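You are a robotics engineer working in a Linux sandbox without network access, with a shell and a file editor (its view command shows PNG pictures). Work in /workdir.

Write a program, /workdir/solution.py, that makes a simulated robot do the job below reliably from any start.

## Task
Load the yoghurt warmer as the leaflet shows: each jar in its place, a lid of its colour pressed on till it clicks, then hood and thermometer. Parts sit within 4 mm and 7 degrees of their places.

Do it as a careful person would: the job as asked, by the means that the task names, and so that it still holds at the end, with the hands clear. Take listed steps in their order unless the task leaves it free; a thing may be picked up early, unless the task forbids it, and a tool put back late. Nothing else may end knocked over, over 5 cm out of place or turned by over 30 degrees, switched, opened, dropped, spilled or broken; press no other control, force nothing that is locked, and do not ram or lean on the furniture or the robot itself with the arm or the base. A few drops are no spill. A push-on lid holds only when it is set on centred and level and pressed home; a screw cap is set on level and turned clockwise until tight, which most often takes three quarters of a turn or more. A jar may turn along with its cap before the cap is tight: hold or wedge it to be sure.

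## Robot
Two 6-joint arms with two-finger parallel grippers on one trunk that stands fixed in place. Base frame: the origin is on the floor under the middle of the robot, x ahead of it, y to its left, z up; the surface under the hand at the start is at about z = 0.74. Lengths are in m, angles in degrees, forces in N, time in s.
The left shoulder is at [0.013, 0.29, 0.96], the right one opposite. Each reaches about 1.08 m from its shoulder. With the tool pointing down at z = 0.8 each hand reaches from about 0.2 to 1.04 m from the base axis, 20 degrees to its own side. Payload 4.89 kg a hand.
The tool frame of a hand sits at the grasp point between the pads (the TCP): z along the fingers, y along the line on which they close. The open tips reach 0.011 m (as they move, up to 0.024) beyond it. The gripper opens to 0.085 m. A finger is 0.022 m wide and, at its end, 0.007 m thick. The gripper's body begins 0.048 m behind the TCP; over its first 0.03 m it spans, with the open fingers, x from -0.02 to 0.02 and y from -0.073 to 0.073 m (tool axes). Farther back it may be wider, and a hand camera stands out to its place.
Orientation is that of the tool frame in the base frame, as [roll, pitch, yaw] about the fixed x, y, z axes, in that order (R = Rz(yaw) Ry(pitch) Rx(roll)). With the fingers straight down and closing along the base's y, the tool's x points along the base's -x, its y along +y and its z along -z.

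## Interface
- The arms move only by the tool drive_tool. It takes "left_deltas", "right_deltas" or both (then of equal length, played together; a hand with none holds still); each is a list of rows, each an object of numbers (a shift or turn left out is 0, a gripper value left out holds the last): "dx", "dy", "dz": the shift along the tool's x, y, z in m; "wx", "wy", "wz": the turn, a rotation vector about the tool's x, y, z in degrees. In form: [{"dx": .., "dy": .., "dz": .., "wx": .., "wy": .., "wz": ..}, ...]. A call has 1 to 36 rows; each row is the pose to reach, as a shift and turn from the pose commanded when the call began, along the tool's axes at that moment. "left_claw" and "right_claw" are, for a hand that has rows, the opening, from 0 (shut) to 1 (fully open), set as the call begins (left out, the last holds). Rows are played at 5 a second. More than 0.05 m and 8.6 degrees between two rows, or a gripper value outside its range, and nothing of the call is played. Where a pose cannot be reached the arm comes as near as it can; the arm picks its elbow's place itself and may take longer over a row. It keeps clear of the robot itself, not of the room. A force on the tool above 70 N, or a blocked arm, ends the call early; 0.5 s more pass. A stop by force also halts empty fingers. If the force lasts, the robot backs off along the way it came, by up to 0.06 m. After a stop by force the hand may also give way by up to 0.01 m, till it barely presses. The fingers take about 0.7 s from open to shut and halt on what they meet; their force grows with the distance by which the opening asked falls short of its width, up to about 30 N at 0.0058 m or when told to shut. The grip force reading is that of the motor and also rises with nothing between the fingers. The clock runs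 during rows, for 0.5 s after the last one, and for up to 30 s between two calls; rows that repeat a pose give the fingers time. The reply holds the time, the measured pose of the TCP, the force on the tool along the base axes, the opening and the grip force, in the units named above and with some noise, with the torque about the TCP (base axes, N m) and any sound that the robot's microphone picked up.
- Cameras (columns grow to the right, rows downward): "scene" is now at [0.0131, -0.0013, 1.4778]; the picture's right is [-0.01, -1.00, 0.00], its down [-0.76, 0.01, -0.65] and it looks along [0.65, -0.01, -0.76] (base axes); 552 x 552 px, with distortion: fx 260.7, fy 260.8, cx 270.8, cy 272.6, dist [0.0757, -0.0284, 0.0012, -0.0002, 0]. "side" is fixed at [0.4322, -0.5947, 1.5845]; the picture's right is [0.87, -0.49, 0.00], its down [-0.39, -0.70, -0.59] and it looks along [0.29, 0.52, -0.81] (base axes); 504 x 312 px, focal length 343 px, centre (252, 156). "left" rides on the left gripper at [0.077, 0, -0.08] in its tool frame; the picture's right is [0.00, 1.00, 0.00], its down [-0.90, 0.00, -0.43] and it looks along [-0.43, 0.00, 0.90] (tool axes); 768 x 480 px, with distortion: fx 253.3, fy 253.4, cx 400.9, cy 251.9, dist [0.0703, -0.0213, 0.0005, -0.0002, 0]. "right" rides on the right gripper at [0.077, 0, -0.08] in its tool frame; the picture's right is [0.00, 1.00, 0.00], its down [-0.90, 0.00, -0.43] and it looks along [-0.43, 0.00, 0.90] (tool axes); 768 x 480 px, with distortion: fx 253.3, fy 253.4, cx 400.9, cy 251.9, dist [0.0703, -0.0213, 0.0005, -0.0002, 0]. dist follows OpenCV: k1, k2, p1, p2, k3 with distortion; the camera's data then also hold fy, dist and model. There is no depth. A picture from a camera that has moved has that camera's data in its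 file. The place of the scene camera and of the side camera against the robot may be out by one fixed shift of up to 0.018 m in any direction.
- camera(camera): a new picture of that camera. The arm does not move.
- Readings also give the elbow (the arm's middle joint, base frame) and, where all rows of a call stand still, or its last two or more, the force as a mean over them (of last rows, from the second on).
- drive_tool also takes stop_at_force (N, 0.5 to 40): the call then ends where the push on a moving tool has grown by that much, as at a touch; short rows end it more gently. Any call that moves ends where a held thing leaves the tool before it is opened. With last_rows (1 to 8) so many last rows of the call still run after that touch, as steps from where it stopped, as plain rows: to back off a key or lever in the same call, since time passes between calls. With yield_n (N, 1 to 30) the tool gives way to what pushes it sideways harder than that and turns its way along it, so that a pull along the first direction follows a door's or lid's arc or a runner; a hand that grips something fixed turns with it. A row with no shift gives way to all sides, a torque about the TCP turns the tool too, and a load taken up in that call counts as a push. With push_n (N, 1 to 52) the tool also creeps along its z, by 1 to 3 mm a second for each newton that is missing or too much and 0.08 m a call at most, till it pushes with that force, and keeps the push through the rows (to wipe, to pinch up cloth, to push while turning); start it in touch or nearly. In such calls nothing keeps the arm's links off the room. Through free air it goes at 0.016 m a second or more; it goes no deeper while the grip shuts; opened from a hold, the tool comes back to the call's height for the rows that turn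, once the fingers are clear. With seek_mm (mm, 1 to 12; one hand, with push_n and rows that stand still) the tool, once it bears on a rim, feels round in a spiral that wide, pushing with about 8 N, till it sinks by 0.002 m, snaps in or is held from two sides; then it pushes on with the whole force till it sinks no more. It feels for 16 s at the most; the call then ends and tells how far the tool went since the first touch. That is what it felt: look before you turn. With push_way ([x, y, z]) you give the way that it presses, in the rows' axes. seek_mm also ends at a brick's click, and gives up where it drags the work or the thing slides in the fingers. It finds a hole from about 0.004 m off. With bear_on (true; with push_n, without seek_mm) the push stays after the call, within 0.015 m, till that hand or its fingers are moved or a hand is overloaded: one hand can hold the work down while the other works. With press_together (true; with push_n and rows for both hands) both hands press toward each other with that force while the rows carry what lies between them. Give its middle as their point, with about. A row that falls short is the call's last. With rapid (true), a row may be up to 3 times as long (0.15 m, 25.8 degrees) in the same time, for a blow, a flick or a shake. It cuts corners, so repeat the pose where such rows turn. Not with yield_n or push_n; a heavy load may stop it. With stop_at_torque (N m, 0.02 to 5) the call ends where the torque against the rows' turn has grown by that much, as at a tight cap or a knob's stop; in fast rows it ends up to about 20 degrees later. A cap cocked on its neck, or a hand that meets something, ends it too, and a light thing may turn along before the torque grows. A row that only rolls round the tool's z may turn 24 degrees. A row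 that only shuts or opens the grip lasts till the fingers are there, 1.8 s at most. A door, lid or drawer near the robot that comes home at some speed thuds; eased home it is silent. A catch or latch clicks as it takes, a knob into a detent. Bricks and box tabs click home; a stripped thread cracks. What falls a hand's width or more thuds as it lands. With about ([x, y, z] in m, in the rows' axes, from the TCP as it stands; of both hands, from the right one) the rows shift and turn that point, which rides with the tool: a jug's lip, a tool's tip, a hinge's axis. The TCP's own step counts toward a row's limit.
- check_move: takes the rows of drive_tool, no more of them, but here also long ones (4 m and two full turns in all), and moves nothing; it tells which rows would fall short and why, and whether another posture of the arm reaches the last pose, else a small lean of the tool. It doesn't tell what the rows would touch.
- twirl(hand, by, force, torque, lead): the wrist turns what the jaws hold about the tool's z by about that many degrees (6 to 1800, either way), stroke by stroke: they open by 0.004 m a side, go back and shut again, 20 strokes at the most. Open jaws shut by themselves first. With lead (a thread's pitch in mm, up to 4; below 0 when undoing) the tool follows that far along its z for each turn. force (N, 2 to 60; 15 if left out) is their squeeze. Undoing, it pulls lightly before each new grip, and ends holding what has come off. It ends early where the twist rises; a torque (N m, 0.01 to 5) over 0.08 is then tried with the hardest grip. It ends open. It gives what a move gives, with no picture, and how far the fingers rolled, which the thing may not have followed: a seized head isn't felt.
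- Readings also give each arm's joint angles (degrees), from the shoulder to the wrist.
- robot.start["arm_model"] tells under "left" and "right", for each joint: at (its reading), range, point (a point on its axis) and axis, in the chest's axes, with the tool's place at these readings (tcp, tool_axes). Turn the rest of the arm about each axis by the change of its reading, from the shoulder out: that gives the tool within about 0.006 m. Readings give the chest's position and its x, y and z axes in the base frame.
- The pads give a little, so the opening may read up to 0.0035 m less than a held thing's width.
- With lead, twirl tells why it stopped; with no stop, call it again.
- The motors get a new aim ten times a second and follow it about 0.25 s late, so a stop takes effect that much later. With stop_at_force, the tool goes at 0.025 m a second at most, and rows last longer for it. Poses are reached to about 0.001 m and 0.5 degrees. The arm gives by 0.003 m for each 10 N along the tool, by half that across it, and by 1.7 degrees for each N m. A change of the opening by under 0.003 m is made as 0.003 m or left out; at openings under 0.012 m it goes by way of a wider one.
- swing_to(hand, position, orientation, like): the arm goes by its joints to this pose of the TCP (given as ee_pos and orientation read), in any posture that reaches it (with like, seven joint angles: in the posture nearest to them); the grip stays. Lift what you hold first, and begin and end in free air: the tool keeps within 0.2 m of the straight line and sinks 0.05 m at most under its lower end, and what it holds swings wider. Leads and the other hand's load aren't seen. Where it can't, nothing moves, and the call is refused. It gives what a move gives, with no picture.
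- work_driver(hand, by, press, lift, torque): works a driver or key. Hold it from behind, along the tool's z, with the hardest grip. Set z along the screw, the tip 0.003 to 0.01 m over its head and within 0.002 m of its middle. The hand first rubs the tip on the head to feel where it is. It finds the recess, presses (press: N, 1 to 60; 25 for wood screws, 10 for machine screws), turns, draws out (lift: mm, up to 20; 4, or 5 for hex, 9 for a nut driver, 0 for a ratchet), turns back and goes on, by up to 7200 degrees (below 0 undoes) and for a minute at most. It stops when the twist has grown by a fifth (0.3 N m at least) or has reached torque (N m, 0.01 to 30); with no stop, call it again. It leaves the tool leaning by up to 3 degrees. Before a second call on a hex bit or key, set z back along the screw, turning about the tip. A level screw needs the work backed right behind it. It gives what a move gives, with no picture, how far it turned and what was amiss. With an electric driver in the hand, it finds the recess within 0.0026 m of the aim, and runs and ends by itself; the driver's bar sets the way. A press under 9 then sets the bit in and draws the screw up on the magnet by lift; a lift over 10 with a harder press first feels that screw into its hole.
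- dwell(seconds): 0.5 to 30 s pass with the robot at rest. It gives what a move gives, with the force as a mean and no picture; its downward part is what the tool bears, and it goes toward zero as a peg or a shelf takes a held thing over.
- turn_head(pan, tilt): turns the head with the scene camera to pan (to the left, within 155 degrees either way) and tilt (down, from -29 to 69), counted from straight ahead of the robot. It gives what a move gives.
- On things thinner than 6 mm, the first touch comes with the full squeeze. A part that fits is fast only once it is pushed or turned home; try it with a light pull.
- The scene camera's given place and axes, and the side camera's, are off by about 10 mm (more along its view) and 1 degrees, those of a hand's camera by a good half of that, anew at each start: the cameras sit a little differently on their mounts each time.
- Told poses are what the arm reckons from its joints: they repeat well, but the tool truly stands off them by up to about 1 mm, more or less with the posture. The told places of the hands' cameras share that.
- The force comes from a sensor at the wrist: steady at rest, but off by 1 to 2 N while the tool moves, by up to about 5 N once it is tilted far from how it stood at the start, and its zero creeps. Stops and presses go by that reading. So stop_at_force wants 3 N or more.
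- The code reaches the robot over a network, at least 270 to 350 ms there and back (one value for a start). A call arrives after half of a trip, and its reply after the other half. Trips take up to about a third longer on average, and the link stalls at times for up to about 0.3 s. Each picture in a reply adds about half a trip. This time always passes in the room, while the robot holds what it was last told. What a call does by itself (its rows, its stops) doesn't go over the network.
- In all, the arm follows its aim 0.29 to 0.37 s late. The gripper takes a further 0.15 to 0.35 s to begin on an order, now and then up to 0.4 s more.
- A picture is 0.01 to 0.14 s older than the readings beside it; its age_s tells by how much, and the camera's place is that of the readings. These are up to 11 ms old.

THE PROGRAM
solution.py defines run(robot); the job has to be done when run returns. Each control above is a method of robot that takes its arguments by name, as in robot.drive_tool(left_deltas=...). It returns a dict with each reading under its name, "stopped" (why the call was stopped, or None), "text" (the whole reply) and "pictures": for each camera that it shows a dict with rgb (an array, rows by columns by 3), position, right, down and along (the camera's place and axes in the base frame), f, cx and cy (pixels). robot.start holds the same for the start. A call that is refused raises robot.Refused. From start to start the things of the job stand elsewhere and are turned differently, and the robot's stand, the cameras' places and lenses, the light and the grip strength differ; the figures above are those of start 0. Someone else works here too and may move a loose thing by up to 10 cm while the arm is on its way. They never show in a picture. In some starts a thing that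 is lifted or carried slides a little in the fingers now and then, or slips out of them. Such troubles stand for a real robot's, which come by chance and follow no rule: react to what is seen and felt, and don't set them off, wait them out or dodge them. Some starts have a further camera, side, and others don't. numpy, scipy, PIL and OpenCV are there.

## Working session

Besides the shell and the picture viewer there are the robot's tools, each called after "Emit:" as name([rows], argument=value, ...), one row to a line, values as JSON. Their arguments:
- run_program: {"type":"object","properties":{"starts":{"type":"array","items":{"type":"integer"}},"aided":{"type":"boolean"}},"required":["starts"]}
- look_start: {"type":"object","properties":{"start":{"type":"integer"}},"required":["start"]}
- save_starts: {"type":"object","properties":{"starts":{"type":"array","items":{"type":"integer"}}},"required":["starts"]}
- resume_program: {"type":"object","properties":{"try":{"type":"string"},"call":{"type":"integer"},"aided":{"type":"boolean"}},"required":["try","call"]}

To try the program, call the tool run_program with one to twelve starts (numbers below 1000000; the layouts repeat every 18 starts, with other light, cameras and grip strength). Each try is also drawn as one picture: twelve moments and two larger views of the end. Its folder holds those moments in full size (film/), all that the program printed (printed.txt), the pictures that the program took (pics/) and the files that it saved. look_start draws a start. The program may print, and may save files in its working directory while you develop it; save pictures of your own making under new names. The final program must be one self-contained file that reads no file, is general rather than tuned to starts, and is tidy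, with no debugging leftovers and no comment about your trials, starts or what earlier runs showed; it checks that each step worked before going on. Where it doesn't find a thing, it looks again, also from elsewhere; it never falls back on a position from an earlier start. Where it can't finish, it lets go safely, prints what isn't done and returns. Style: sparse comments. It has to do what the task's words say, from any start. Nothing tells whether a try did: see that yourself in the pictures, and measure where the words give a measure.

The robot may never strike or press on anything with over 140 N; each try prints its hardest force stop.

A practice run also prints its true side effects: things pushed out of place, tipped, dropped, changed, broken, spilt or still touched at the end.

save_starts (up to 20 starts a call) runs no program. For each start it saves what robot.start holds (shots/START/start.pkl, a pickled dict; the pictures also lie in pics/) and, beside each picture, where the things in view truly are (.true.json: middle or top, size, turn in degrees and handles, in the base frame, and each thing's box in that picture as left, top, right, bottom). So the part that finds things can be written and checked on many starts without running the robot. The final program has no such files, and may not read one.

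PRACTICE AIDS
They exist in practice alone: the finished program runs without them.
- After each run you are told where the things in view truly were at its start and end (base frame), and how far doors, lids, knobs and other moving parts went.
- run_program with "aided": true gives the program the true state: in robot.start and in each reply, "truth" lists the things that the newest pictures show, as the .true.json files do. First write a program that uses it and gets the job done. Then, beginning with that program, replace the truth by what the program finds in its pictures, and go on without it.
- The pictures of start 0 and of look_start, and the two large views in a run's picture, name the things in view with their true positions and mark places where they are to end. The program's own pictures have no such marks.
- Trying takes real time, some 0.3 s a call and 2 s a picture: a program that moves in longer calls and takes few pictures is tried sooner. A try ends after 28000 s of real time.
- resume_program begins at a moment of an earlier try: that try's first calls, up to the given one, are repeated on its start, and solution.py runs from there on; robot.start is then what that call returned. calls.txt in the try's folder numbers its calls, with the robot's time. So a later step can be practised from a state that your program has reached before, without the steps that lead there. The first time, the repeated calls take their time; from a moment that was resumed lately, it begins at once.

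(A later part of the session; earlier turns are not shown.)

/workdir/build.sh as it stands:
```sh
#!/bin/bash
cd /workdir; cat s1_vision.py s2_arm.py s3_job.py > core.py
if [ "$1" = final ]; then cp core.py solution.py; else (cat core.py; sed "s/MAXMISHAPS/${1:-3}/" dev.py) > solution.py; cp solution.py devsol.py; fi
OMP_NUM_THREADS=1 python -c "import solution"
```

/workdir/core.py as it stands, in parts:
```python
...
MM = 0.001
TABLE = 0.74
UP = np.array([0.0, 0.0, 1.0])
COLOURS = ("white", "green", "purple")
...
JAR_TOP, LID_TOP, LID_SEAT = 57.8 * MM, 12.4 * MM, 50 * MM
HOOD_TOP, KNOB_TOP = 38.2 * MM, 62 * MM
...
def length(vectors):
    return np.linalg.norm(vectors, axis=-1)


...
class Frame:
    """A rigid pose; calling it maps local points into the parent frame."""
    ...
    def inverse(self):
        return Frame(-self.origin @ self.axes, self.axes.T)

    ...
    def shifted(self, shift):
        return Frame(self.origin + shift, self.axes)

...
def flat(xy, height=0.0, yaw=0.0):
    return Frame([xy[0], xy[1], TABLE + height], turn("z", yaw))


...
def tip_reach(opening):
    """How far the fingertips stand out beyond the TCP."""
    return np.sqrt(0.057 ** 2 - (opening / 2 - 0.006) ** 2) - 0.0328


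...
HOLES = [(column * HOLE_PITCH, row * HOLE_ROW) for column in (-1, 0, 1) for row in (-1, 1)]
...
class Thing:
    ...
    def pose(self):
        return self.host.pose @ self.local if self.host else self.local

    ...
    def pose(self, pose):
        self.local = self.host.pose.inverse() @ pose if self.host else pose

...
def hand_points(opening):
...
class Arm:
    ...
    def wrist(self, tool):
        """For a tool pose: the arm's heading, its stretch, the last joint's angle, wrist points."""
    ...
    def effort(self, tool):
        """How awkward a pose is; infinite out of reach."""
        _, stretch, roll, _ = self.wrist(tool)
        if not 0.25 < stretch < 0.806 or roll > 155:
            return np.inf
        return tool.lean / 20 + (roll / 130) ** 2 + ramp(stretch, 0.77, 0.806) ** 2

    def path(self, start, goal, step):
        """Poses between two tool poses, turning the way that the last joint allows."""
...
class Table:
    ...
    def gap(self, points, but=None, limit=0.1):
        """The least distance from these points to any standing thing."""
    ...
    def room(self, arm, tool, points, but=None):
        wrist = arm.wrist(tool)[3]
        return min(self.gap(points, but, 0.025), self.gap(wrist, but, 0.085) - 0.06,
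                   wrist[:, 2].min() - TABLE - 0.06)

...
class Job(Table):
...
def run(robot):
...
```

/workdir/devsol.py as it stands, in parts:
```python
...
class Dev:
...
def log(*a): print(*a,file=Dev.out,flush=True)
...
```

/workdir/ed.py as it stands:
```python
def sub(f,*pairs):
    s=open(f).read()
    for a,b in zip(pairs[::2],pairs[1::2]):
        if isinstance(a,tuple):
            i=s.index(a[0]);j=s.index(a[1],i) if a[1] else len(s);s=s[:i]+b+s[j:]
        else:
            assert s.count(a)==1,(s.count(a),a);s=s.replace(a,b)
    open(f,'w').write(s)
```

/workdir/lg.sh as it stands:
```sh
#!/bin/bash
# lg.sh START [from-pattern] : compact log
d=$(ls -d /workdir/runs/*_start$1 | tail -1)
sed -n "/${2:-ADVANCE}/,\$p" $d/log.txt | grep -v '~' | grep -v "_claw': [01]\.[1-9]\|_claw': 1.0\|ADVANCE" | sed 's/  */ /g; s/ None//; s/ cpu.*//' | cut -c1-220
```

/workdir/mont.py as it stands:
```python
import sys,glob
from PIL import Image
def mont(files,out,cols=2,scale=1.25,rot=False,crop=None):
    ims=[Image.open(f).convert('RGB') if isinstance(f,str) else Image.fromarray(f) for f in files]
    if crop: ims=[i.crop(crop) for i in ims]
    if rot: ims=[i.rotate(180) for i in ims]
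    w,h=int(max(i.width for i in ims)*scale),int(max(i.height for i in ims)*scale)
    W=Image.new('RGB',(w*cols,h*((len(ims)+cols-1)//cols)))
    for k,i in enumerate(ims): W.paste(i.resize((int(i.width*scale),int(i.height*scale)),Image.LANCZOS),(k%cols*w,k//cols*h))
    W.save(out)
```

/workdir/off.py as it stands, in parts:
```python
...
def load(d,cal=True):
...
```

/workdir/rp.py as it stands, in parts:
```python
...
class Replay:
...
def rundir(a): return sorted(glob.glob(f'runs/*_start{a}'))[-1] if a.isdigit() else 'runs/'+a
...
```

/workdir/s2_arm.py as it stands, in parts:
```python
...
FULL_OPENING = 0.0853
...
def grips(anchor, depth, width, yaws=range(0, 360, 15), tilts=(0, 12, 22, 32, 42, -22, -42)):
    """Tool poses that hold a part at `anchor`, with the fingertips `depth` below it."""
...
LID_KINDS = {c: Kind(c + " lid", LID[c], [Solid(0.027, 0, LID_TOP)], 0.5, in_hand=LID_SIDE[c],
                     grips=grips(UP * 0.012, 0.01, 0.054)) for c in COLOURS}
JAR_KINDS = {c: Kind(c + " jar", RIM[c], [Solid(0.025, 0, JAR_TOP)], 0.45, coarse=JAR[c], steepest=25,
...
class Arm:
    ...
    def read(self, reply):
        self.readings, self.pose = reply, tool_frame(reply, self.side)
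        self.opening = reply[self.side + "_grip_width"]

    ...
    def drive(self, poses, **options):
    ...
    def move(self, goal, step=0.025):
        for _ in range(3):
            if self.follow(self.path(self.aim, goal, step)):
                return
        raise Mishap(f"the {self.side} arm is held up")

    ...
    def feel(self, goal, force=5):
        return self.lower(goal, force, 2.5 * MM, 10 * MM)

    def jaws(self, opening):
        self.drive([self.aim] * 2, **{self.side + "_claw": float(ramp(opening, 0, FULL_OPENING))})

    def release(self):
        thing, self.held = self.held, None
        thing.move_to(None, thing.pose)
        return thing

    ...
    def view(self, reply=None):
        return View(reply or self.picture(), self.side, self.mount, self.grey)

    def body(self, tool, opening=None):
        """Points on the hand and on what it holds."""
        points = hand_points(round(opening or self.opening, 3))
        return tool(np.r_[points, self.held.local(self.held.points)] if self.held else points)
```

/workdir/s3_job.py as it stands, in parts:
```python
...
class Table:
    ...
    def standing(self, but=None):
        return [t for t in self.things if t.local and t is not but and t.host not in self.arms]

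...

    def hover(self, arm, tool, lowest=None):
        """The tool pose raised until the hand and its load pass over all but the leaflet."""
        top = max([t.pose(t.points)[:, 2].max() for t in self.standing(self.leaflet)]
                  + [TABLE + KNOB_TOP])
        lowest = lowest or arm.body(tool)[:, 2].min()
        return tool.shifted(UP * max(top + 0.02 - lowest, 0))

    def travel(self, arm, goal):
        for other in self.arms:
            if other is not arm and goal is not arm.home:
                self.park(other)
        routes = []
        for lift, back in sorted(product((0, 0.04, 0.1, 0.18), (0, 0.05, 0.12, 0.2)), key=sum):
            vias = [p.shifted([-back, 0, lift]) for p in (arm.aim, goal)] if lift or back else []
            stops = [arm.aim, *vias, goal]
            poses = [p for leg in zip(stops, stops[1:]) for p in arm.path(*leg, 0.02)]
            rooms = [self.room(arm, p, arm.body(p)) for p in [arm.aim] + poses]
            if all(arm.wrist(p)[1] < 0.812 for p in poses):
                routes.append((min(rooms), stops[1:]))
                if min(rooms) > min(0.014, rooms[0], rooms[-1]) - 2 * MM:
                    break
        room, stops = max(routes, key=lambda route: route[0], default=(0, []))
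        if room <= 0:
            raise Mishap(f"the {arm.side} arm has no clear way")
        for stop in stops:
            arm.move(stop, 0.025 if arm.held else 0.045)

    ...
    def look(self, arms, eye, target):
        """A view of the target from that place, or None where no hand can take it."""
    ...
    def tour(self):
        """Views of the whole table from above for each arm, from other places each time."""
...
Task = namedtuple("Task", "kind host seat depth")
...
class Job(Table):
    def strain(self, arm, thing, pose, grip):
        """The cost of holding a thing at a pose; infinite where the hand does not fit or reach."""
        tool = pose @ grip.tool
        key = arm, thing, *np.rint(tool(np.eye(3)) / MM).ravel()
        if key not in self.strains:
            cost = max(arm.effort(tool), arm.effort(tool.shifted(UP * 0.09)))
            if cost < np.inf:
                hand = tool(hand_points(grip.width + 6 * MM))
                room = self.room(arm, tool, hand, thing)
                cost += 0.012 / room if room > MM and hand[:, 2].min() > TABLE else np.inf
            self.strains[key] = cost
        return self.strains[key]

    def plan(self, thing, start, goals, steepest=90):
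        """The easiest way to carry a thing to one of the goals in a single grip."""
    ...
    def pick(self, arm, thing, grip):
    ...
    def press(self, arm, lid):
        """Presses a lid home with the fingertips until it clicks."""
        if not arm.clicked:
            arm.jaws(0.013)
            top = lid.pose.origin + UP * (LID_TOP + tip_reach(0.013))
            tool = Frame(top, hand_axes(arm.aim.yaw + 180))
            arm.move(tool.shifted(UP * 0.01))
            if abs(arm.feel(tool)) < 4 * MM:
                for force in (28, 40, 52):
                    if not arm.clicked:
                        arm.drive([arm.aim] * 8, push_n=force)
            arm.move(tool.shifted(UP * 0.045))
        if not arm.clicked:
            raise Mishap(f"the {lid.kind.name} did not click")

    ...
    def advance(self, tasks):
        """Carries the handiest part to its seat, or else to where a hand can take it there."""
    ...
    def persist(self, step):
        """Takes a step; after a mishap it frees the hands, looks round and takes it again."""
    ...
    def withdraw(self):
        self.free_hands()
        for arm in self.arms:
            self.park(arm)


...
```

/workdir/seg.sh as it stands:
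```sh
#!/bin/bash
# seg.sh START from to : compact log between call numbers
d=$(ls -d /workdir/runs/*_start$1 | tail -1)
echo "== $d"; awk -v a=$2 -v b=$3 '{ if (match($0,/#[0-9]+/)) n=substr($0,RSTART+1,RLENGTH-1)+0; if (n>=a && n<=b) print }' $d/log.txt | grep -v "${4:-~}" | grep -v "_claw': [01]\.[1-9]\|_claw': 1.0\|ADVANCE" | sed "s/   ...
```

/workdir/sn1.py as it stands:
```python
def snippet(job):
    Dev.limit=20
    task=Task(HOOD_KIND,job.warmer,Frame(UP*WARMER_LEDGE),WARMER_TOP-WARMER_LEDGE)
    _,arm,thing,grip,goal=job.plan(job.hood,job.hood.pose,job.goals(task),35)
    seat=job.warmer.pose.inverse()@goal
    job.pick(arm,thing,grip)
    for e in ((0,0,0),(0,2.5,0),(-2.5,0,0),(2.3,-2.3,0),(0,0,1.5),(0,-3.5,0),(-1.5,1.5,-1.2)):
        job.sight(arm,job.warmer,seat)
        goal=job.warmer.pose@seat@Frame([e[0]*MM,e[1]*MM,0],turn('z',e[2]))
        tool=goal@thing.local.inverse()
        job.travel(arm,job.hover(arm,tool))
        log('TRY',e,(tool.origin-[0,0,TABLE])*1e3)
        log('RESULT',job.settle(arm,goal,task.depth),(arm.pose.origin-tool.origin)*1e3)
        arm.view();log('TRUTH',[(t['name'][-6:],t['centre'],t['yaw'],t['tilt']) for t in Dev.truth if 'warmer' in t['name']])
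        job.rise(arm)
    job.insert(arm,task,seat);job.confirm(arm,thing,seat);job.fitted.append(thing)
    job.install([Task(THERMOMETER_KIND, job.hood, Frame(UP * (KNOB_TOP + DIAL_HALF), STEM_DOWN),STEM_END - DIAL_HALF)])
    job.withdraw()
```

```bash
cd /workdir && for s in 15 16; do d=runs/013_start$s; grep -n -B8 -A3 "not where it was" $d/log.txt | grep -v '~peaks' | sed 's/  */ /g' | cut -c1-260 | head -30; grep "  spot" $d/log.txt | grep -o "white jar [^;]*" | tr '\n' ' '; echo; done
```

```text
307- #155~ t378 r [ 630.5 -220.4 107.3] F [-0.2 0.4 0.1] w55.9 
308-ADVANCE [1] cpu42
309-PICK left white jar grip(w50 lean0) cpu42
310- #156~ t382 r [ 419.8 -619.5 329.8] F [0.2 0.3 0.4] w55.9 
311- #157~ t387 l [ 629. -220. 98.4] F [-0.4 -0.5 0.2] w84.8 
312- #158 pic left
314- fit s0.26 v1.00 [-0.1 -0. 0. ] [0. 0. 0.]
315:MISHAP the white jar is not where it was
316-FREE_HANDS cpu42
317- #159 t389 r [ 419.7 -619.7 329.9] F [0. 0.2 0.3] w64.0 {'_claw': 0.75} 
318- #160~ t391 r [ 419.7 -619.7 329.9] F [ 0. -0.1 0.4] w64.0 
white jar [ 800 -332    0] white jar [ 932 -128    0] white jar [ 646 -313    0] 
356-ADVANCE [1] cpu56
357-PLAN_RELAY white jar [24] cpu56
358-PICK right white jar grip(w50 lean32) cpu57
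359- #184~ t432 l [420. 619.4 329.9] F [ 0.2 -0.3 0.6] w84.7 
360- #185~ t438 r [1032.6 -130.1 103.3] F [-0.7 -0.4 -1.1] w84.7 
361- #186 pic right
363- fit s0.22 v1.00 [-0.8 -0. 0. ] [0. 0. 0.]
364:MISHAP the white jar is not where it was
365-FREE_HANDS cpu57
366- #187~ t440 r [1032.4 -130.1 103.8] F [-0.7 -0.7 -1.1] w84.7 
367- #188~ t441 l [420.1 619.7 329.8] F [ 0.5 -0.5 0.3] w84.7 
white jar [ 814 -102    0] white jar [1035 -128    0] white jar [1035 -128    0] white jar [ 999 -203    0] 
```

```bash
cd /workdir && grep -n "MISHAP\|PICK\|INSERT" runs/013_start17/log.txt | sed 's/  */ /g' | tail -22 | cut -c1-150; grep -B6 -m1 MISHAP runs/013_start17/log.txt | cut -c1-150; cat rp.py
```

```text
230:INSERT right purple jar on rack [-72. -37. 0.] y-75.0 cpu41
255:PICK right white jar grip(w50 lean12) cpu42
265:INSERT right white jar on rack [72. 37. 0.] y-75.0 cpu42
289:PICK left white jar grip(w50 lean22) cpu42
301:INSERT left white jar on rack [ 72. -37. 0.] y-165.0 cpu42
325:PICK left white lid grip(w54 lean0) cpu43
335:INSERT left white lid on white jar [ 0. 0. 50.] y90.0 cpu43
358:PICK left green lid grip(w54 lean0) cpu44
369:INSERT left green lid on green jar [ 0. 0. 50.] y-0.0 cpu44
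392:PICK left purple lid grip(w54 lean0) cpu44
403:INSERT left purple lid on purple jar [ 0. 0. 50.] y-30.0 cpu44
426:PICK right green lid grip(w54 lean0) cpu45
437:INSERT right green lid on green jar [ 0. 0. 50.] y-0.0 cpu45
463:PICK right white lid grip(w54 lean0) cpu48
484:PICK left white lid grip(w54 lean0) cpu48
496:INSERT left white lid on white jar [ 0. 0. 50.] y-0.0 cpu48
520:MISHAP no hand can take the purple lid
574:MISHAP no hand can take the purple lid
624:MISHAP no hand can take the purple lid
674:MISHAP no hand can take the purple lid
724:MISHAP no hand can take the purple lid
774:MISHAP no hand can take the purple lid
  #272 t636 l [784.3 156.1  97.4] F [0.6 0.8 1.7] w12.9 {'force': 5}  touch
  #273 t639 l [784.7 156.1  95.7] F [-3.3  2.8 27.4] w13.2 {'ush_n': 28} {'heard': 'snap'} 
  #274~ t640 l [783.  157.3 127.5] F [-0.1  0.4  1. ] w12.9   
  #275~ t642 l [783.5 157.3 140.9] F [0.  0.  0.3] w12.9   
ADVANCE [1] cpu48
PLAN_RELAY purple lid [24] cpu48
MISHAP no hand can take the purple lid
"""rp.py RUN n1 n2 ... : replays the run's own program, draws the fits made after those picture calls into v/a.png"""
import sys,pickle,cv2,numpy as np,glob,importlib.util
from mont import mont
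def records(d):
    f=open(d+'/rec.pkl','rb');out=[]
    while True:
        try: out.append(pickle.load(f))
        except EOFError: return out
def dec(r): return {**r,'pictures':{c:{**p,'rgb':cv2.imdecode(p['rgb'],1)} for c,p in r['pictures'].items()}}
class Replay:
    Refused=ZeroDivisionError
    def __init__(s,d,last=1e9): s.R=records(d);s.start=s.R[0];s.i=0;s.last=last
    def __getattr__(s,name):
        def call(**k):
            s.i+=1
            if s.i>s.last: raise SystemExit
            n,_,r=s.R[s.i];assert n==name,(s.i,n,name);return dec(r)
        return call
def module(d):
    sp=importlib.util.spec_from_file_location('m',d+'/solution.py');m=importlib.util.module_from_spec(sp);sys.modules['m']=m;sp.loader.exec_module(m);return m
def overlay(v,items,S=2,mask=True):
    im=v.picture['rgb'].copy()
    if mask: im[np.isnan(v.image[...,0]),2]+=20
    im=cv2.resize(im,None,fx=S,fy=S,interpolation=cv2.INTER_CUBIC)
    for shape,pose,c in items:
        for e in shape:
            for u in (v.project(pose(e.points))+.5)*S: cv2.circle(im,(int(u[0]),int(u[1])),1,c,-1)
    return im
def rundir(a): return sorted(glob.glob(f'runs/*_start{a}'))[-1] if a.isdigit() else 'runs/'+a
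if __name__=='__main__':
    raw=sys.argv[1]=='raw'
    if raw: del sys.argv[1]
    d=rundir(sys.argv[1]);ns=list(map(int,sys.argv[2:]))
    if raw:
        R=records(d);mont([list(dec(R[n][2])['pictures'].values())[0]['rgb'] for n in ns],'v/a.png',cols=min(2,len(ns)),scale=1,rot=True);sys.exit()
    m=module(d);D={}
    def hook(views,shape,pose,r):
        if m.Dev.n in ns: D.setdefault(m.Dev.n,(views[-1],[]))[1].append((shape,r.pose,(255,0,0)))
    m.Dev.hook=hook
    try: m.run(Replay(d,max(ns)),False)
    except SystemExit: pass
    mont([overlay(*D[n],mask=False) for n in ns if n in D],'v/a.png',cols=min(2,len(ns)),scale=.55,rot=True)
```

View /workdir/runs/013_start17/film.png

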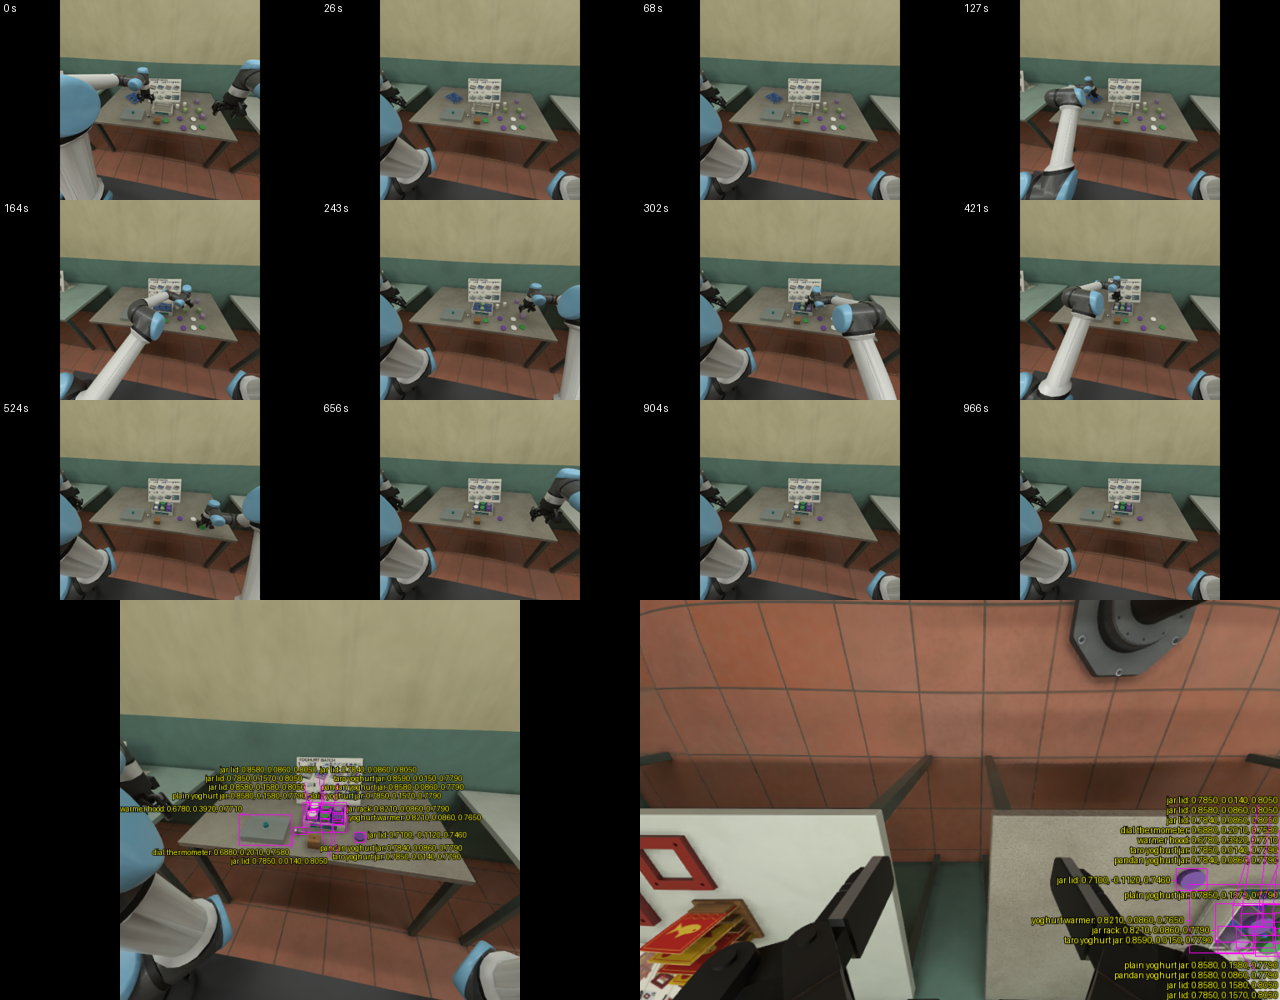

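```bash
cd /workdir && cat > state.py <<'E'
"""job(RUN,CALL): a Job of the current core in the state of that run"""
import subprocess,pickle,os,shutil,rp
from core import *
def job(run,N):
    d=rp.rundir(str(run));cache='/tmp/state_%s_%d.pkl'%(os.path.basename(d),N)
    if not os.path.exists(cache):
        shutil.copy('solution.py','/tmp/keep.py');subprocess.run(['python','resume.py',str(run),str(N),'sn1.py']);shutil.copy('/tmp/keep.py','solution.py')
    S=pickle.load(open(cache,'rb'))
    j=Job(rp.Replay(d))
    for t,(h,l) in zip(j.things,S['things']):
        t.host=None if h is None else j.things[h];t.local=l and Frame(l[0],np.array(l[1]))
    j.fitted=[j.things[i] for i in S['fitted']];j.outline=np.float32(S['outline'])
    for a,(m,g) in zip(j.arms,S['arms']): a.mount=np.array(m);a.grey=np.float32(g)
    return j
E
cat > t18.py <<'E'
from state import *
np.set_printoptions(precision=3,suppress=True)
j=job(17,275)
for t in j.things: print(t.kind.name,t.pose.origin,round(t.pose.yaw),t in j.fitted)
lid=[l for l in j.lids if l not in j.fitted][0]
jar=[x for x in j.jars if not any(l.host is x for l in j.lids)][0]
goal=jar.pose@Frame(UP*LID_SEAT)
for arm in j.arms:
  for g in lid.kind.grips:
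    if g.tool.lean<1:
        tool=goal@g.tool
        hand=tool(hand_points(g.width+6*MM))
        print(arm.side,round(tool.yaw),'%.2f %.2f'%(arm.effort(tool),arm.effort(tool.shifted(UP*.09))),'stretch %.3f'%arm.wrist(tool.shifted(UP*.09))[1],'room %.1f'%(1e3*j.room(arm,tool,hand,lid)),'%.1f'%(1e3*j.gap(hand,lid)))
E
OMP_NUM_THREADS=1 python t18.py | head -70
```

```text
state after call 275
leaflet [0.959 0.08  0.74 ] 6 False
warmer [0.82  0.085 0.74 ] -90 False
block [0.625 0.121 0.74 ] 0 False
rack [0.82  0.085 0.75 ] 90 True
hood [0.678 0.392 0.74 ] 92 False
white lid [0.784 0.157 0.8  ] 15 True
green lid [0.781 0.084 0.8  ] 15 True
purple lid [ 0.709 -0.112  0.74 ] 0 False
white lid [0.856 0.157 0.8  ] 15 True
green lid [0.856 0.086 0.8  ] 30 True
purple lid [0.783 0.014 0.8  ] 0 True
white jar [0.856 0.157 0.75 ] -75 True
green jar [0.781 0.084 0.75 ] 15 True
purple jar [0.783 0.014 0.75 ] 30 True
white jar [0.784 0.157 0.75 ] 15 True
green jar [0.856 0.086 0.75 ] 30 True
purple jar [0.858 0.013 0.75 ] 15 True
thermometer [0.689 0.229 0.758] -92 False
right -165 0.91 inf stretch 0.821 room 5.0 5.0
right -150 0.92 inf stretch 0.821 room 5.0 5.0
right -135 0.95 inf stretch 0.821 room 5.0 5.0
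right -120 1.01 inf stretch 0.821 room 5.0 5.0
right -105 1.09 inf stretch 0.821 room 5.0 5.0
right -90 1.20 inf stretch 0.821 room 5.0 5.0
right -75 1.34 inf stretch 0.821 room 5.0 5.0
right -60 1.50 inf stretch 0.821 room 5.0 5.0
right -45 1.69 inf stretch 0.821 room 5.0 5.0
right -30 1.91 inf stretch 0.821 room 5.0 5.0
right -15 2.16 inf stretch 0.821 room 5.0 5.0
right 0 inf inf stretch 0.821 room 5.0 5.0
right 15 inf inf stretch 0.821 room 5.0 5.0
right 30 inf inf stretch 0.821 room 5.0 5.0
right 45 inf inf stretch 0.821 room 5.0 5.0
right 60 2.07 inf stretch 0.821 room 5.0 5.0
right 75 1.84 inf stretch 0.821 room 5.0 5.0
right 90 1.63 inf stretch 0.821 room 5.0 5.0
right 105 1.45 inf stretch 0.821 room 5.0 5.0
right 120 1.29 inf stretch 0.821 room 5.0 5.0
right 135 1.16 inf stretch 0.821 room 5.0 5.0
right 150 1.06 inf stretch 0.821 room 5.0 5.0
right 165 0.98 inf stretch 0.821 room 5.0 5.0
right -180 0.94 inf stretch 0.821 room 5.0 5.0
left -165 0.45 inf stretch 0.809 room 5.0 5.0
left -150 0.53 inf stretch 0.809 room 5.0 5.0
left -135 0.63 inf stretch 0.809 room 5.0 5.0
left -120 0.75 inf stretch 0.809 room 5.0 5.0
left -105 0.91 inf stretch 0.809 room 5.0 5.0
left -90 1.09 inf stretch 0.809 room 5.0 5.0
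left -75 1.29 inf stretch 0.809 room 5.0 5.0
left -60 1.52 inf stretch 0.809 room 5.0 5.0
left -45 1.78 inf stretch 0.809 room 5.0 5.0
left -30 inf inf stretch 0.809 room 5.0 5.0
left -15 inf inf stretch 0.809 room 5.0 5.0
left 0 inf inf stretch 0.809 room 5.0 5.0
left 15 1.66 inf stretch 0.809 room 5.0 5.0
left 30 1.41 inf stretch 0.809 room 5.0 5.0
left 45 1.19 inf stretch 0.809 room 5.0 5.0
left 60 1.00 inf stretch 0.809 room 5.0 5.0
left 75 0.83 inf stretch 0.809 room 5.0 5.0
left 90 0.69 inf stretch 0.809 room 5.0 5.0
left 105 0.58 inf stretch 0.809 room 5.0 5.0
left 120 0.49 inf stretch 0.809 room 5.0 5.0
left 135 0.43 inf stretch 0.809 room 5.0 5.0
left 150 0.40 inf stretch 0.809 room 5.0 5.0
left 165 0.39 inf stretch 0.809 room 5.0 5.0
left -180 0.41 inf stretch 0.809 room 5.0 5.0
```

```bash
cd /workdir && ./seg.sh 10 40 72 '~peaks' | head -90
```

```text
== /workdir/runs/013_start10
 #40 pic left
 #41~ t84 l [617.6 66.4 119.5] F [-0.1 -0.5 0.5] w85.1 
 #42 pic left
 cal [ 0.8 4.3 -0.7 -7. 0.1 4. ] 22
 cal [-0.8 -3.7 -7.1 6.7 0.1 -6.9] 15
 spot leaflet [990 180 -4]; warmer [836 166 92]; block [625 168 0]; rack [870 485 99]; hood [663 442 89]; white lid [ 630 -111 0]; green lid [750 -13 0]; purple lid [ 706 -126 0]; white lid [ 606 -188
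 cal [ 0.8 4.3 -0.7 -7. -0. 3.9] 43
 cal [-0.6 -3.6 -7. 7.1 -0.2 -7.2] 25
 #43~ t117 l [710.7 222.5 108. ] F [-0.3 -0.3 0.2] w85.1 
 #44 pic left
 #45~ t119 l [699.5 301.8 107.8] F [ 0.2 -0.3 0.7] w85.1 
 #46 pic left
 fit s0.75 v1.00 [ 2.1 -0.2 0. ] [0. 0. 0.5]
 examine_thermometer [617.1 259.2 758. ] y11.5 
 spot thermometer [617 259 11]
PICK left rack grip(w15 lean0)
 #47~ t122 l [864.7 521.7 93. ] F [-0.5 0. -0.2] w85.1 
 #48 pic left
 fit s0.96 v0.91 [-0.4 0.5 0.3] [0.2 0. 0.1]
 #49~ t124 l [864.5 522.2 98.3] F [ 0.1 0.1 -0.4] w85.1 
 #51 t129 l [864.7 522.5 49.9] F [-0.2 0.6 0. ] w39.0  
 #52 t131 l [864.7 522.5 49.9] F [0.1 0.2 0.2] w14.1 {'_claw': 0.04} 
 #53~ t134 l [864.8 522.7 131.9] F [-0.4 0.2 -1.3] w14.1 
INSERT left rack on warmer [ 0. 0. 10.] y180.0
 #54~ t138 l [819.1 91.4 131.1] F [-0.1 0.6 -1.1] w14.1 
 #55 pic left
 load s0.89/0.89 [-0.2 0.5 -0.1] [ 0. -0.1 -0. ] err [ 0.3 -0.7 0.7] yaw 0.1 tilt 0
 #56~ t142 l [810.3 311.6 131.5] F [-0.6 0.5 -0.7] w14.1 
 #57 pic left
 load s0.88/0.88 [ 0.2 0.4 -0.2] [ 0. -0.1 -0. ] err [-0.5 -0.3 0.7] yaw 0.1 tilt 0
 fit s0.87 v0.34 [0.4 1. 0. ] [0. 0. 0.7]
 find_warmer False err [0.4 0. 0.4] yaw 0.2 tilt 0
 #58~ t145 l [862.9 135.4 131.1] F [ 0. 0.9 -0.5] w14.1 
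 #59 pic left
 load s0.88/0.88 [-0.1 0.4 0. ] [ 0. -0. -0.] err [ 0.5 -0.6 0.5] yaw 0.1 tilt 0
 #60 t148 l [858.6 343.6 131.8] F [-0.6 0.1 0. ] w2.6 {'stopped in row 9 (left hand)': 'the held thing left the tool; the commanded pose is now the measured one'} 
MISHAP the rack slipped out of the fingers
FREE_HANDS
 #61~ t150 r [ 419.8 -619.7 329.5] F [-1. 0.7 0.1] w85.1 
 #63~ t153 l [858.5 343.7 131.7] F [ 0.1 -0.1 0.2] w10.2 
SURVEY
 #64~ t157 l [420.3 620. 329.6] F [0.4 0.4 0.3] w10.2 
 #65~ t160 r [ 459. -289.4 320.3] F [-0.4 -0.5 -0.1] w85.1 
 #66 pic right
 #67~ t162 r [ 660.1 -310.5 319.7] F [-0.5 0.1 0.1] w85.1 
 #68 pic right
 #69~ t166 r [ 840.5 -289.9 319.3] F [-0.2 0.4 0.5] w85.1 
 #70 pic right
 #71~ t168 r [800.1 -60. 320. ] F [ 0.3 -0.8 0.5] w85.1 
 #72 pic right
```

```bash
cd /workdir && cat > slips.py <<'E'
import glob,re,sys
tot=0
for d in sorted(glob.glob('runs/*')):
    try: L=open(d+'/log.txt').read().split('\n')
    except: continue
    picks=0;out=[]
    for i,l in enumerate(L):
        if l.startswith('PICK'): picks+=1;name=l;k=i
        if 'MISHAP' in l and 'slipped' in l:
            calls=[x for x in L[k:i] if re.search(r'#\d+~? t',x)]
            g=max(j for j,x in enumerate(calls) if '_claw' in x)
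            T=lambda x:int(re.search(r' t(\d+)',x).group(1));P=lambda x:re.sub(' +',' ',re.search(r'\[.*?\]',x).group(0))
            out.append('%s pick%d dt %d moves %d %s->%s'%(' '.join(name.split()[2:-1]),picks,T(calls[-1])-T(calls[g]),len(calls)-1-g,P(calls[g]),P(calls[-1])))
    tot+=picks
    for o in out: print(d[5:],o)
print(tot)
E
python slips.py
```

```text
010_start5 purple jar grip(w50 lean0) pick4 dt 2 moves 1 [ 774.7 -350.7 49.6]->[ 774.7 -350.5 129.2]
010_start5 green jar grip(w50 lean12) pick6 dt 6 moves 2 [ 967.7 -258.3 50.7]->[838.1 -17.9 138.5]
012_start10 white jar grip(w50 lean22) pick7 dt 2 moves 1 [ 987. -101. 51.7]->[ 987.1 -100.9 126. ]
012_start10 white lid grip(w54 lean0) pick13 dt 4 moves 2 [ 630.7 -113.3 21.9]->[679. -32.4 113.9]
012_start10 purple lid grip(w54 lean0) pick15 dt 2 moves 1 [617.9 69.3 22.5]->[616.9 69.1 114.8]
012_start12 rack grip(w15 lean0) pick1 dt 1 moves 1 [859.5 542.9 49.8]->[859.9 542.6 106. ]
012_start12 white jar grip(w50 lean12) pick7 dt 6 moves 2 [927. -96.8 52.2]->[809.8 -10.4 141.7]
012_start9 green jar grip(w50 lean0) pick5 dt 3 moves 1 [ 494. -395.1 49.4]->[ 494.1 -394.8 135.6]
012_start9 white jar grip(w50 lean0) pick7 dt 2 moves 1 [ 783.5 -130.7 49. ]->[ 783.9 -130.7 136.5]
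013_start10 rack grip(w15 lean0) pick1 dt 17 moves 5 [864.7 522.5 49.9]->[858.6 343.6 131.8]
013_start16 white jar grip(w50 lean32) pick7 dt 2 moves 1 [1025.4 -129.7 52. ]->[1025.7 -129.6 98.7]
013_start16 hood grip(w28 lean0) pick17 dt 3 moves 1 [612.5 456.1 65.3]->[612.4 456. 155.3]
330
```

```bash
cd /workdir && grep "pic left" runs/013_start10/log.txt | sed -n 15,24p | tr '\n' ' '; OMP_NUM_THREADS=1 python rp.py raw 10 84 86 88 90
```

```text
  #59 pic left   #80 pic left   #82 pic left   #84 pic left   #86 pic left   #88 pic left   #90 pic left   #92 pic left   #94 pic left   #112 pic left 
```

View /workdir/v/a.png

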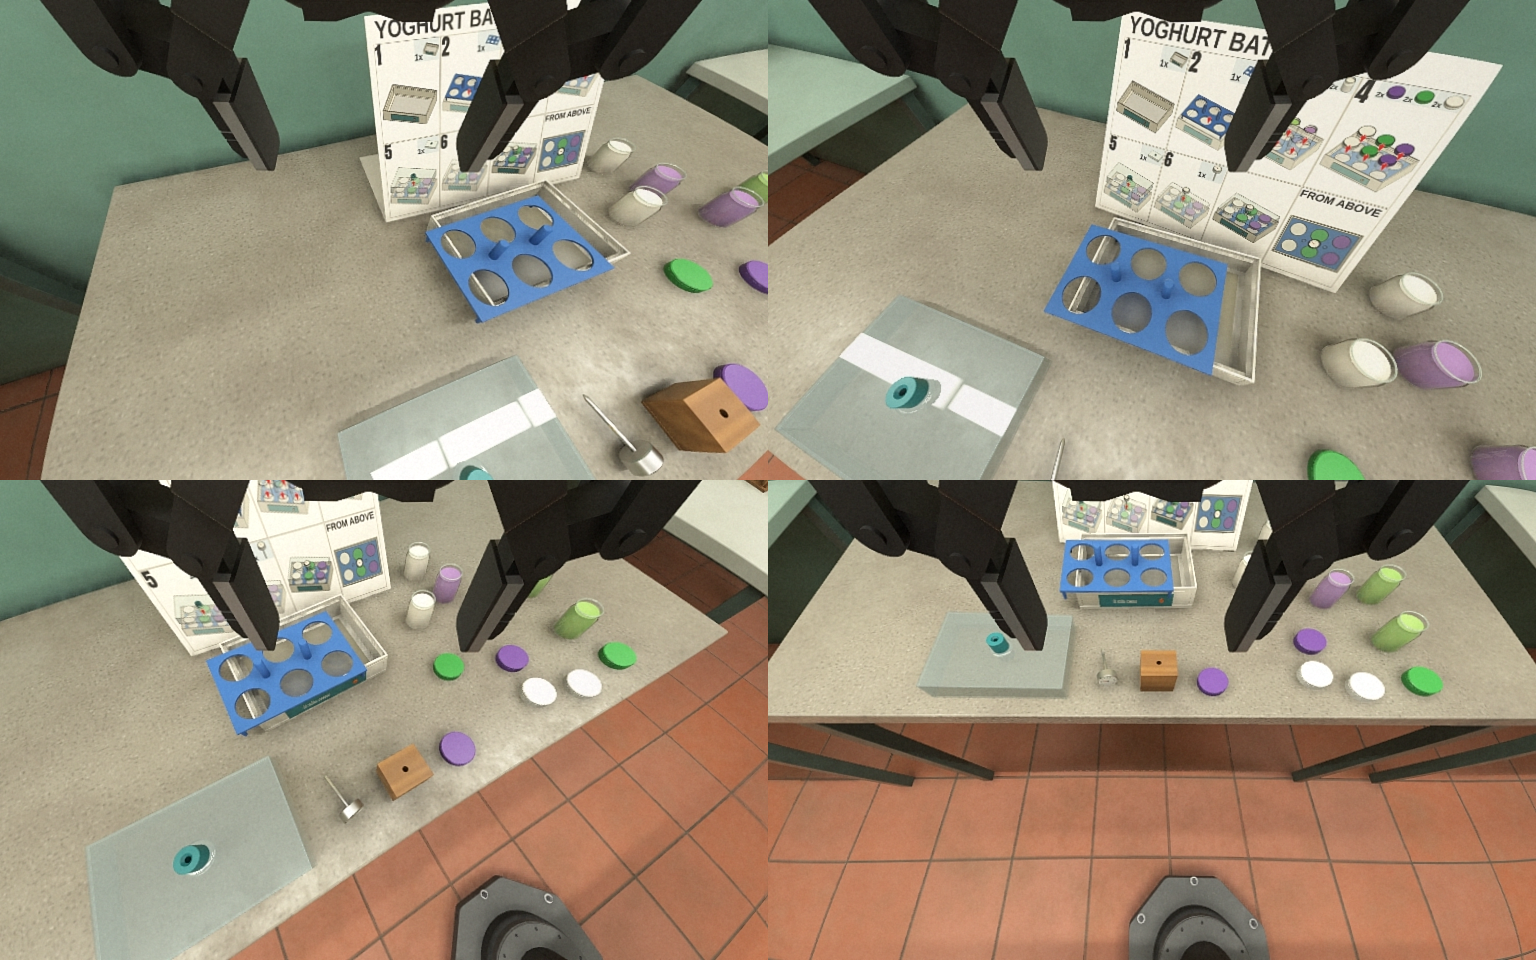

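```bash
cd /workdir && python - <<'E'
from ed import sub
sub('s3_job.py',
('    def hover(self, arm, tool, lowest=None):','    def travel('),
'''    def headroom(self, points):
        """How far these points have to rise to pass over all but the leaflet."""
        tops = [t.pose(t.points)[:, 2].max() for t in self.standing(self.leaflet)]
        return max(max(tops + [TABLE + KNOB_TOP]) + 0.02 - points[:, 2].min(), 0)

    def hover(self, arm, tool):
        return tool.shifted(UP * self.headroom(arm.body(tool)))

''',
'''            cost = max(arm.effort(tool), arm.effort(tool.shifted(UP * 0.09)))
            if cost < np.inf:
''','''            cost = arm.effort(tool)
            if cost < np.inf:
                lift = max(self.headroom(pose(thing.points)), 0.05)
                cost = max(cost, arm.effort(tool.shifted(UP * lift)))
            if cost < np.inf:
''',
('            top = lid.pose.origin + UP * (LID_TOP','        if not arm.clicked:\n            raise'),
'''            axes = arm.aim.axes
            down = -UP @ axes
            toe = [0.011 * np.clip(10 * down[0], -1, 1), 0, tip_reach(0.013)]
            tool = Frame(lid.pose(UP * LID_TOP) - axes @ toe, axes)
            arm.move(tool.shifted(UP * 0.01))
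            if abs(arm.feel(tool)) < 4 * MM:
                for force in (28, 40, 52):
                    if not arm.clicked:
                        arm.drive([arm.aim] * 8, push_n=force, push_way=down.tolist())
            arm.move(tool.shifted(UP * 0.033))
''')
sub('s2_arm.py','''                     grips=grips(UP * 0.012, 0.01, 0.054)) for c in COLOURS}''','''                     steepest=25, grips=grips(UP * 0.012, 0.01, 0.054)) for c in COLOURS}''')
E
./build.sh 7; grep -n -B4 "PICK left white lid" runs/013_start17/log.txt | head -6 | cut -c1-120
cat > sn2.py <<'E'
def snippet(job):
    Dev.limit=6
    tasks=[Task(lid.kind, jar, Frame(UP * LID_SEAT), JAR_TOP - LID_SEAT) for lid, jar in zip(job.lids, job.jars)]
    full={k:k.grips for k in LID_KINDS.values()}
    for lo in (20,10,20,10,20,0):
        for k in full: k.grips=[g for g in full[k] if g.tool.lean>=lo]
        n=len(tasks)
        while len(tasks)==n: job.persist(lambda: job.advance(tasks))
    job.withdraw()
E
```

```text
321-  find_warmer True err [-1.1 -0.4  0.4] yaw -0.3 tilt 0
322-    fit s0.90 v1.00 [-0.9  0.4  0. ] [ 0.  0. -0.]
323-  refit True white jar [ 73.  -37.2   0. ] y-165.0 err [-0.2 -0.  -0.1] yaw 0.0 tilt 0
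324-ADVANCE [6] cpu43
325:PICK left white lid grip(w54 lean0) cpu43
--
```

```bash
cd /workdir && sed -n 312,328p runs/013_start17/log.txt | cut -c1-100; OMP_NUM_THREADS=1 python resume.py 013_start17 165 sn2.py
```

```text
  #156 t380 l [860.3 160.1  61.6] F [-0.4  0.3  1.6] w56.4 {'_claw': 0.66}  
  #157~ t382 l [859.8 160.  110.5] F [-0.7  0.8  1.4] w56.4   
CONFIRM left white jar [ 72. -37.   0.] y-165.0 cpu43
  #158 t384 l [859.8 160.1 110.4] F [-0.7  0.9  1.3] w85.1 {'_claw': 1.0}  
  #159 pic left
    ~peaks [0.35]
    fit s0.81 v0.53 [ 0.5 -0.3  0. ] [ 0.   0.  -0.1]
    fit s0.09 v0.14 [-2.2  0.5  0. ] [0.  0.  0.5]
  refit False rack [ 0.7  1.1 10. ] y-179.4 err [-0.  -1.2 -0. ] yaw 0.3 tilt 0
  find_warmer True err [-1.1 -0.4  0.4] yaw -0.3 tilt 0
    fit s0.90 v1.00 [-0.9  0.4  0. ] [ 0.  0. -0.]
  refit True white jar [ 73.  -37.2   0. ] y-165.0 err [-0.2 -0.  -0.1] yaw 0.0 tilt 0
ADVANCE [6] cpu43
PICK left white lid grip(w54 lean0) cpu43
  #160~ t389 l [ 613.  -234.3   98.5] F [0.6 0.9 0.3] w85.1   
  #161 pic left
    ~peaks [0.87]
state after call 178
```

```bash
cd /workdir && OMP_NUM_THREADS=1 python resume.py 013_start17 159 sn2.py
```

```text
state after call 159
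```

Emit:
resume_program(try="013_start17", call=158, aided=true)

```text
start 17: the program ran to its end; ended at 646 s after 123 calls; force stops 0; side effects: none; picture: runs/014_start17/film.png
truly, at the start (base frame, m): yoghurt warmer middle [0.821, 0.086, 0.765], turned -90.0 degrees; jar rack middle [0.982, 0.497, 0.769], turned 55.0 degrees; plain yoghurt jar middle [0.922, -0.175, 0.769], turned -11.0 degrees; plain yoghurt jar middle [0.873, -0.087, 0.769], turned 63.0 degrees; pandan yoghurt jar middle [0.839, -0.326, 0.769], turned -89.0 degrees; pandan yoghurt jar middle [0.821, -0.171, 0.769], turned 59.0 degrees; taro yoghurt jar middle [0.757, -0.342, 0.769], turned 147.0 degrees; taro yoghurt jar middle [1.007, -0.334, 0.769], turned -37.0 degrees; warmer hood middle [0.678, 0.392, 0.771], turned -88.0 degrees; dial thermometer middle [0.688, 0.201, 0.758], turned 177.0 degrees; jar lid middle [0.613, -0.235, 0.746], turned -57.0 degrees; jar lid middle [0.719, -0.249, 0.746], turned -96.0 degrees; jar lid middle [0.636, -0.317, 0.746], turned -4.0 degrees; jar lid middle [0.655, 0.034, 0.746], turned 137.0 degrees; jar lid middle [0.596, -0.141, 0.746], turned -37.0 degrees; jar lid middle [0.71, -0.112, 0.746], turned 40.0 degrees
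truly, at the end (base frame, m): yoghurt warmer middle [0.821, 0.086, 0.765], turned -90.0 degrees; jar rack middle [0.821, 0.086, 0.779], turned 90.0 degrees; plain yoghurt jar middle [0.785, 0.157, 0.779], turned 5.0 degrees; plain yoghurt jar middle [0.858, 0.157, 0.779], turned -11.0 degrees; pandan yoghurt jar middle [0.784, 0.085, 0.779], turned -74.0 degrees; pandan yoghurt jar middle [0.859, 0.086, 0.779], turned 89.0 degrees; taro yoghurt jar middle [0.785, 0.014, 0.779], turned 177.0 degrees; taro yoghurt jar middle [0.859, 0.015, 0.779], turned -22.0 degrees; warmer hood middle [0.678, 0.392, 0.771], turned -88.0 degrees; dial thermometer middle [0.688, 0.201, 0.758], turned 177.0 degrees; jar lid middle [0.858, 0.157, 0.805], turned -43.0 degrees; jar lid middle [0.785, 0.157, 0.805], turned -82.0 degrees; jar lid middle [0.859, 0.086, 0.805], turned 11.0 degrees; jar lid middle [0.784, 0.085, 0.805], turned 151.0 degrees; jar lid middle [0.785, 0.014, 0.805], turned -38.0 degrees; jar lid middle [0.859, 0.015, 0.805], turned 40.0 degrees
```

```bash
cd /workdir && ./lg.sh 17 | grep "PICK\|touch\|ush_n\|MISHAP\|load\|PRESS" | cut -c1-170 | head -50
```

```text
PICK left purple lid grip(w54 lean22)
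 load s0.88/0.88 [-0.1 0.1 0.4] [-0. 0. -0.] err [-0.4 0.2 -0.4] yaw 0.0 tilt 0
 #11 t410 l [854.8 16.8 84.8] F [0.3 0.6 0.4] w53.5 {'force': 5} touch
PRESS left purple lid
 #16 t419 l [859.6 14.4 99.9] F [0.5 1.3 0.8] w12.5 {'force': 5} touch
 #17 t422 l [859.5 14.1 97.9] F [-2.3 3.2 28.6] w12.9 {'ush_n': 28, 'h_way': [0.37, -0.0, 0.93]} {'heard': 'snap'} 
PICK left white lid grip(w54 lean12)
 load s0.65/0.65 [-0.2 0.1 0.9] [0. 0. 0.] err [-0.1 0.1 0.2] yaw 0.0 tilt 0
 #31 t455 l [854.9 158.4 85. ] F [-0.2 1. 1. ] w53.5 {'force': 5} touch
PRESS left white lid
 #36 t464 l [863.1 156.1 99.4] F [0.7 0.8 1.7] w12.9 {'force': 5} touch
 #37 t466 l [863.9 155.9 97.3] F [-2.9 2.5 28.5] w13.2 {'ush_n': 28, 'h_way': [0.21, 0.01, 0.98]} {'heard': 'snap'} 
PICK left green lid grip(w54 lean22)
 load s0.91/0.91 [-0.2 0.1 0.6] [0. 0. 0.] err [ 0.1 0.1 -0.3] yaw 0.0 tilt 0
 #51 t499 l [854.8 87. 84.9] F [0.7 0.6 0.4] w53.1 {'force': 5} touch
PRESS left green lid
 #56 t508 l [859.2 85.3 100. ] F [0.3 0.6 1. ] w13.2 {'force': 5} touch
 #57 t510 l [859.3 85.5 97.9] F [-3.4 2.4 27.8] w13.5 {'ush_n': 28, 'h_way': [0.37, 0.0, 0.93]} {'heard': 'snap'} 
PICK left purple lid grip(w54 lean12)
 load s1.00/1.00 [-0.1 0.1 0.7] [0. 0. 0.] err [-0.8 0.4 -0.3] yaw 0.0 tilt 0
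 #71 t541 l [782.3 15. 84.7] F [0.6 0.7 0.9] w53.1 {'force': 5} touch
PRESS left purple lid
 #76 t550 l [788.7 11. 99.2] F [-0.1 0.4 1.6] w13.2 {'force': 5} touch
 #77 t552 l [788.9 11.1 97.4] F [-5.3 2.9 28.2] w13.5 {'ush_n': 28, 'h_way': [0.21, -0.0, 0.98]} {'heard': 'snap'} 
PICK left white lid grip(w54 lean22)
 load s0.58/0.58 [-0.5 0.1 1.2] [0. 0. 0.] err [-0.5 0.1 -0.4] yaw 0.0 tilt 0
 #91 t583 l [780. 158.1 85.7] F [0. 0.6 1.1] w53.5 {'force': 5} touch
PRESS left white lid
 #96 t592 l [785. 156.4 99.9] F [1.4 1.8 0.8] w12.9 {'force': 5} touch
 #97 t594 l [785.5 156.5 97.8] F [-4.8 2.3 29.4] w13.2 {'ush_n': 28, 'h_way': [0.37, 0.0, 0.93]} {'heard': 'snap'} 
PICK left green lid grip(w54 lean0)
 load s0.93/0.93 [-0. 0. 0.4] [0. 0. 0.] err [-0.2 0. -0.6] yaw 0.0 tilt 0
 #111 t623 l [783.3 85.2 82.9] F [-0.4 0.2 1.3] w53.5 {'force': 5} touch
PRESS left green lid
 #116 t632 l [783.3 85. 97.5] F [-0.5 0.9 1.9] w12.9 {'force': 5} touch
 #117 t635 l [783.7 84.8 95.7] F [-3.9 2.4 29.1] w13.2 {'ush_n': 28, 'h_way': [-0.0, 0.0, 1.0]} {'heard': 'snap'} 
```

```bash
cd /workdir && grep -B12 "^ADVANCE" runs/013_start17/log.txt | grep "pic\|ADVANCE" | head -16 | tr '\n' ' '
cat > sn3.py <<'E'
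def snippet(job):
    Dev.limit=12
    W=job.warmer.pose
    jars=[j for j in job.jars if j not in job.fitted]
    used=[j.local.xy for j in job.jars if j in job.fitted]
    free=[job.rack.pose([x,y,0])[:2] for x,y in HOLES if min(length(np.array(used)-[x,y]))>.02]
    done=[j for j in job.jars if j in job.fitted]
    L=job.lids
    drops=[(jars[0],free[0]+[.008,.012]),(jars[1],W([.123,.0,0])[:2]),(jars[2],L[2].pose.xy+[.032,0]),
      (L[0],done[0].pose.xy+[.012,.008]),(L[1],W([.06,-.093,0])[:2]),(L[3],job.hood.pose([.07,.03,0])[:2]),(L[4],free[-1]+[.01,.0]),(L[5],job.block.pose.xy+[-.03,0])]
    for thing,xy in drops:
        try:
            job.strains.clear()
            p=job.plan(thing,thing.pose,[flat(xy,.085,t) for t in range(0,360,15)])
            if not p.arm: log('NOPLAN',thing.kind.name);continue
            job.pick(p.arm,thing,p.grip)
            job.travel(p.arm,job.hover(p.arm,p.goal@thing.local.inverse()))
            p.arm.release();p.arm.jaws(FULL_OPENING);thing.pose=None
            p.arm.move(p.arm.aim.shifted([-.04,0,.03]))
            p.arm.view()
            t=min((t for t in Dev.truth if t['name'].endswith(thing.kind.name[-3:])),key=lambda t:length(np.array(t['centre'][:2])-xy));log('LANDED',thing.kind.name,xy*1e3,t)
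        except Mishap: pass
    job.tour()
    for thing,xy in drops:
        top=np.r_[xy,TABLE+.05];log('CLOSE',thing.kind.name)
        for x,y in ((-.07,0),(0,-.06),(0,.06)): job.look(job.arms,top+[x,y,.17],top)
E
OMP_NUM_THREADS=1 python resume.py 013_start17 105 sn3.py
```

```text
  #44 pic left   #46 pic left ADVANCE [1] cpu36   #65 pic left ADVANCE [6] cpu37   #80 pic left ADVANCE [5] cpu39   #96 pic right ADVANCE [4] cpu40   #111 pic right ADVANCE [3] cpu41   #127 pic right ADVANCE [2] cpu41   #142 pic right ADVANCE [1] cpu42   #159 pic left state after call 111
```

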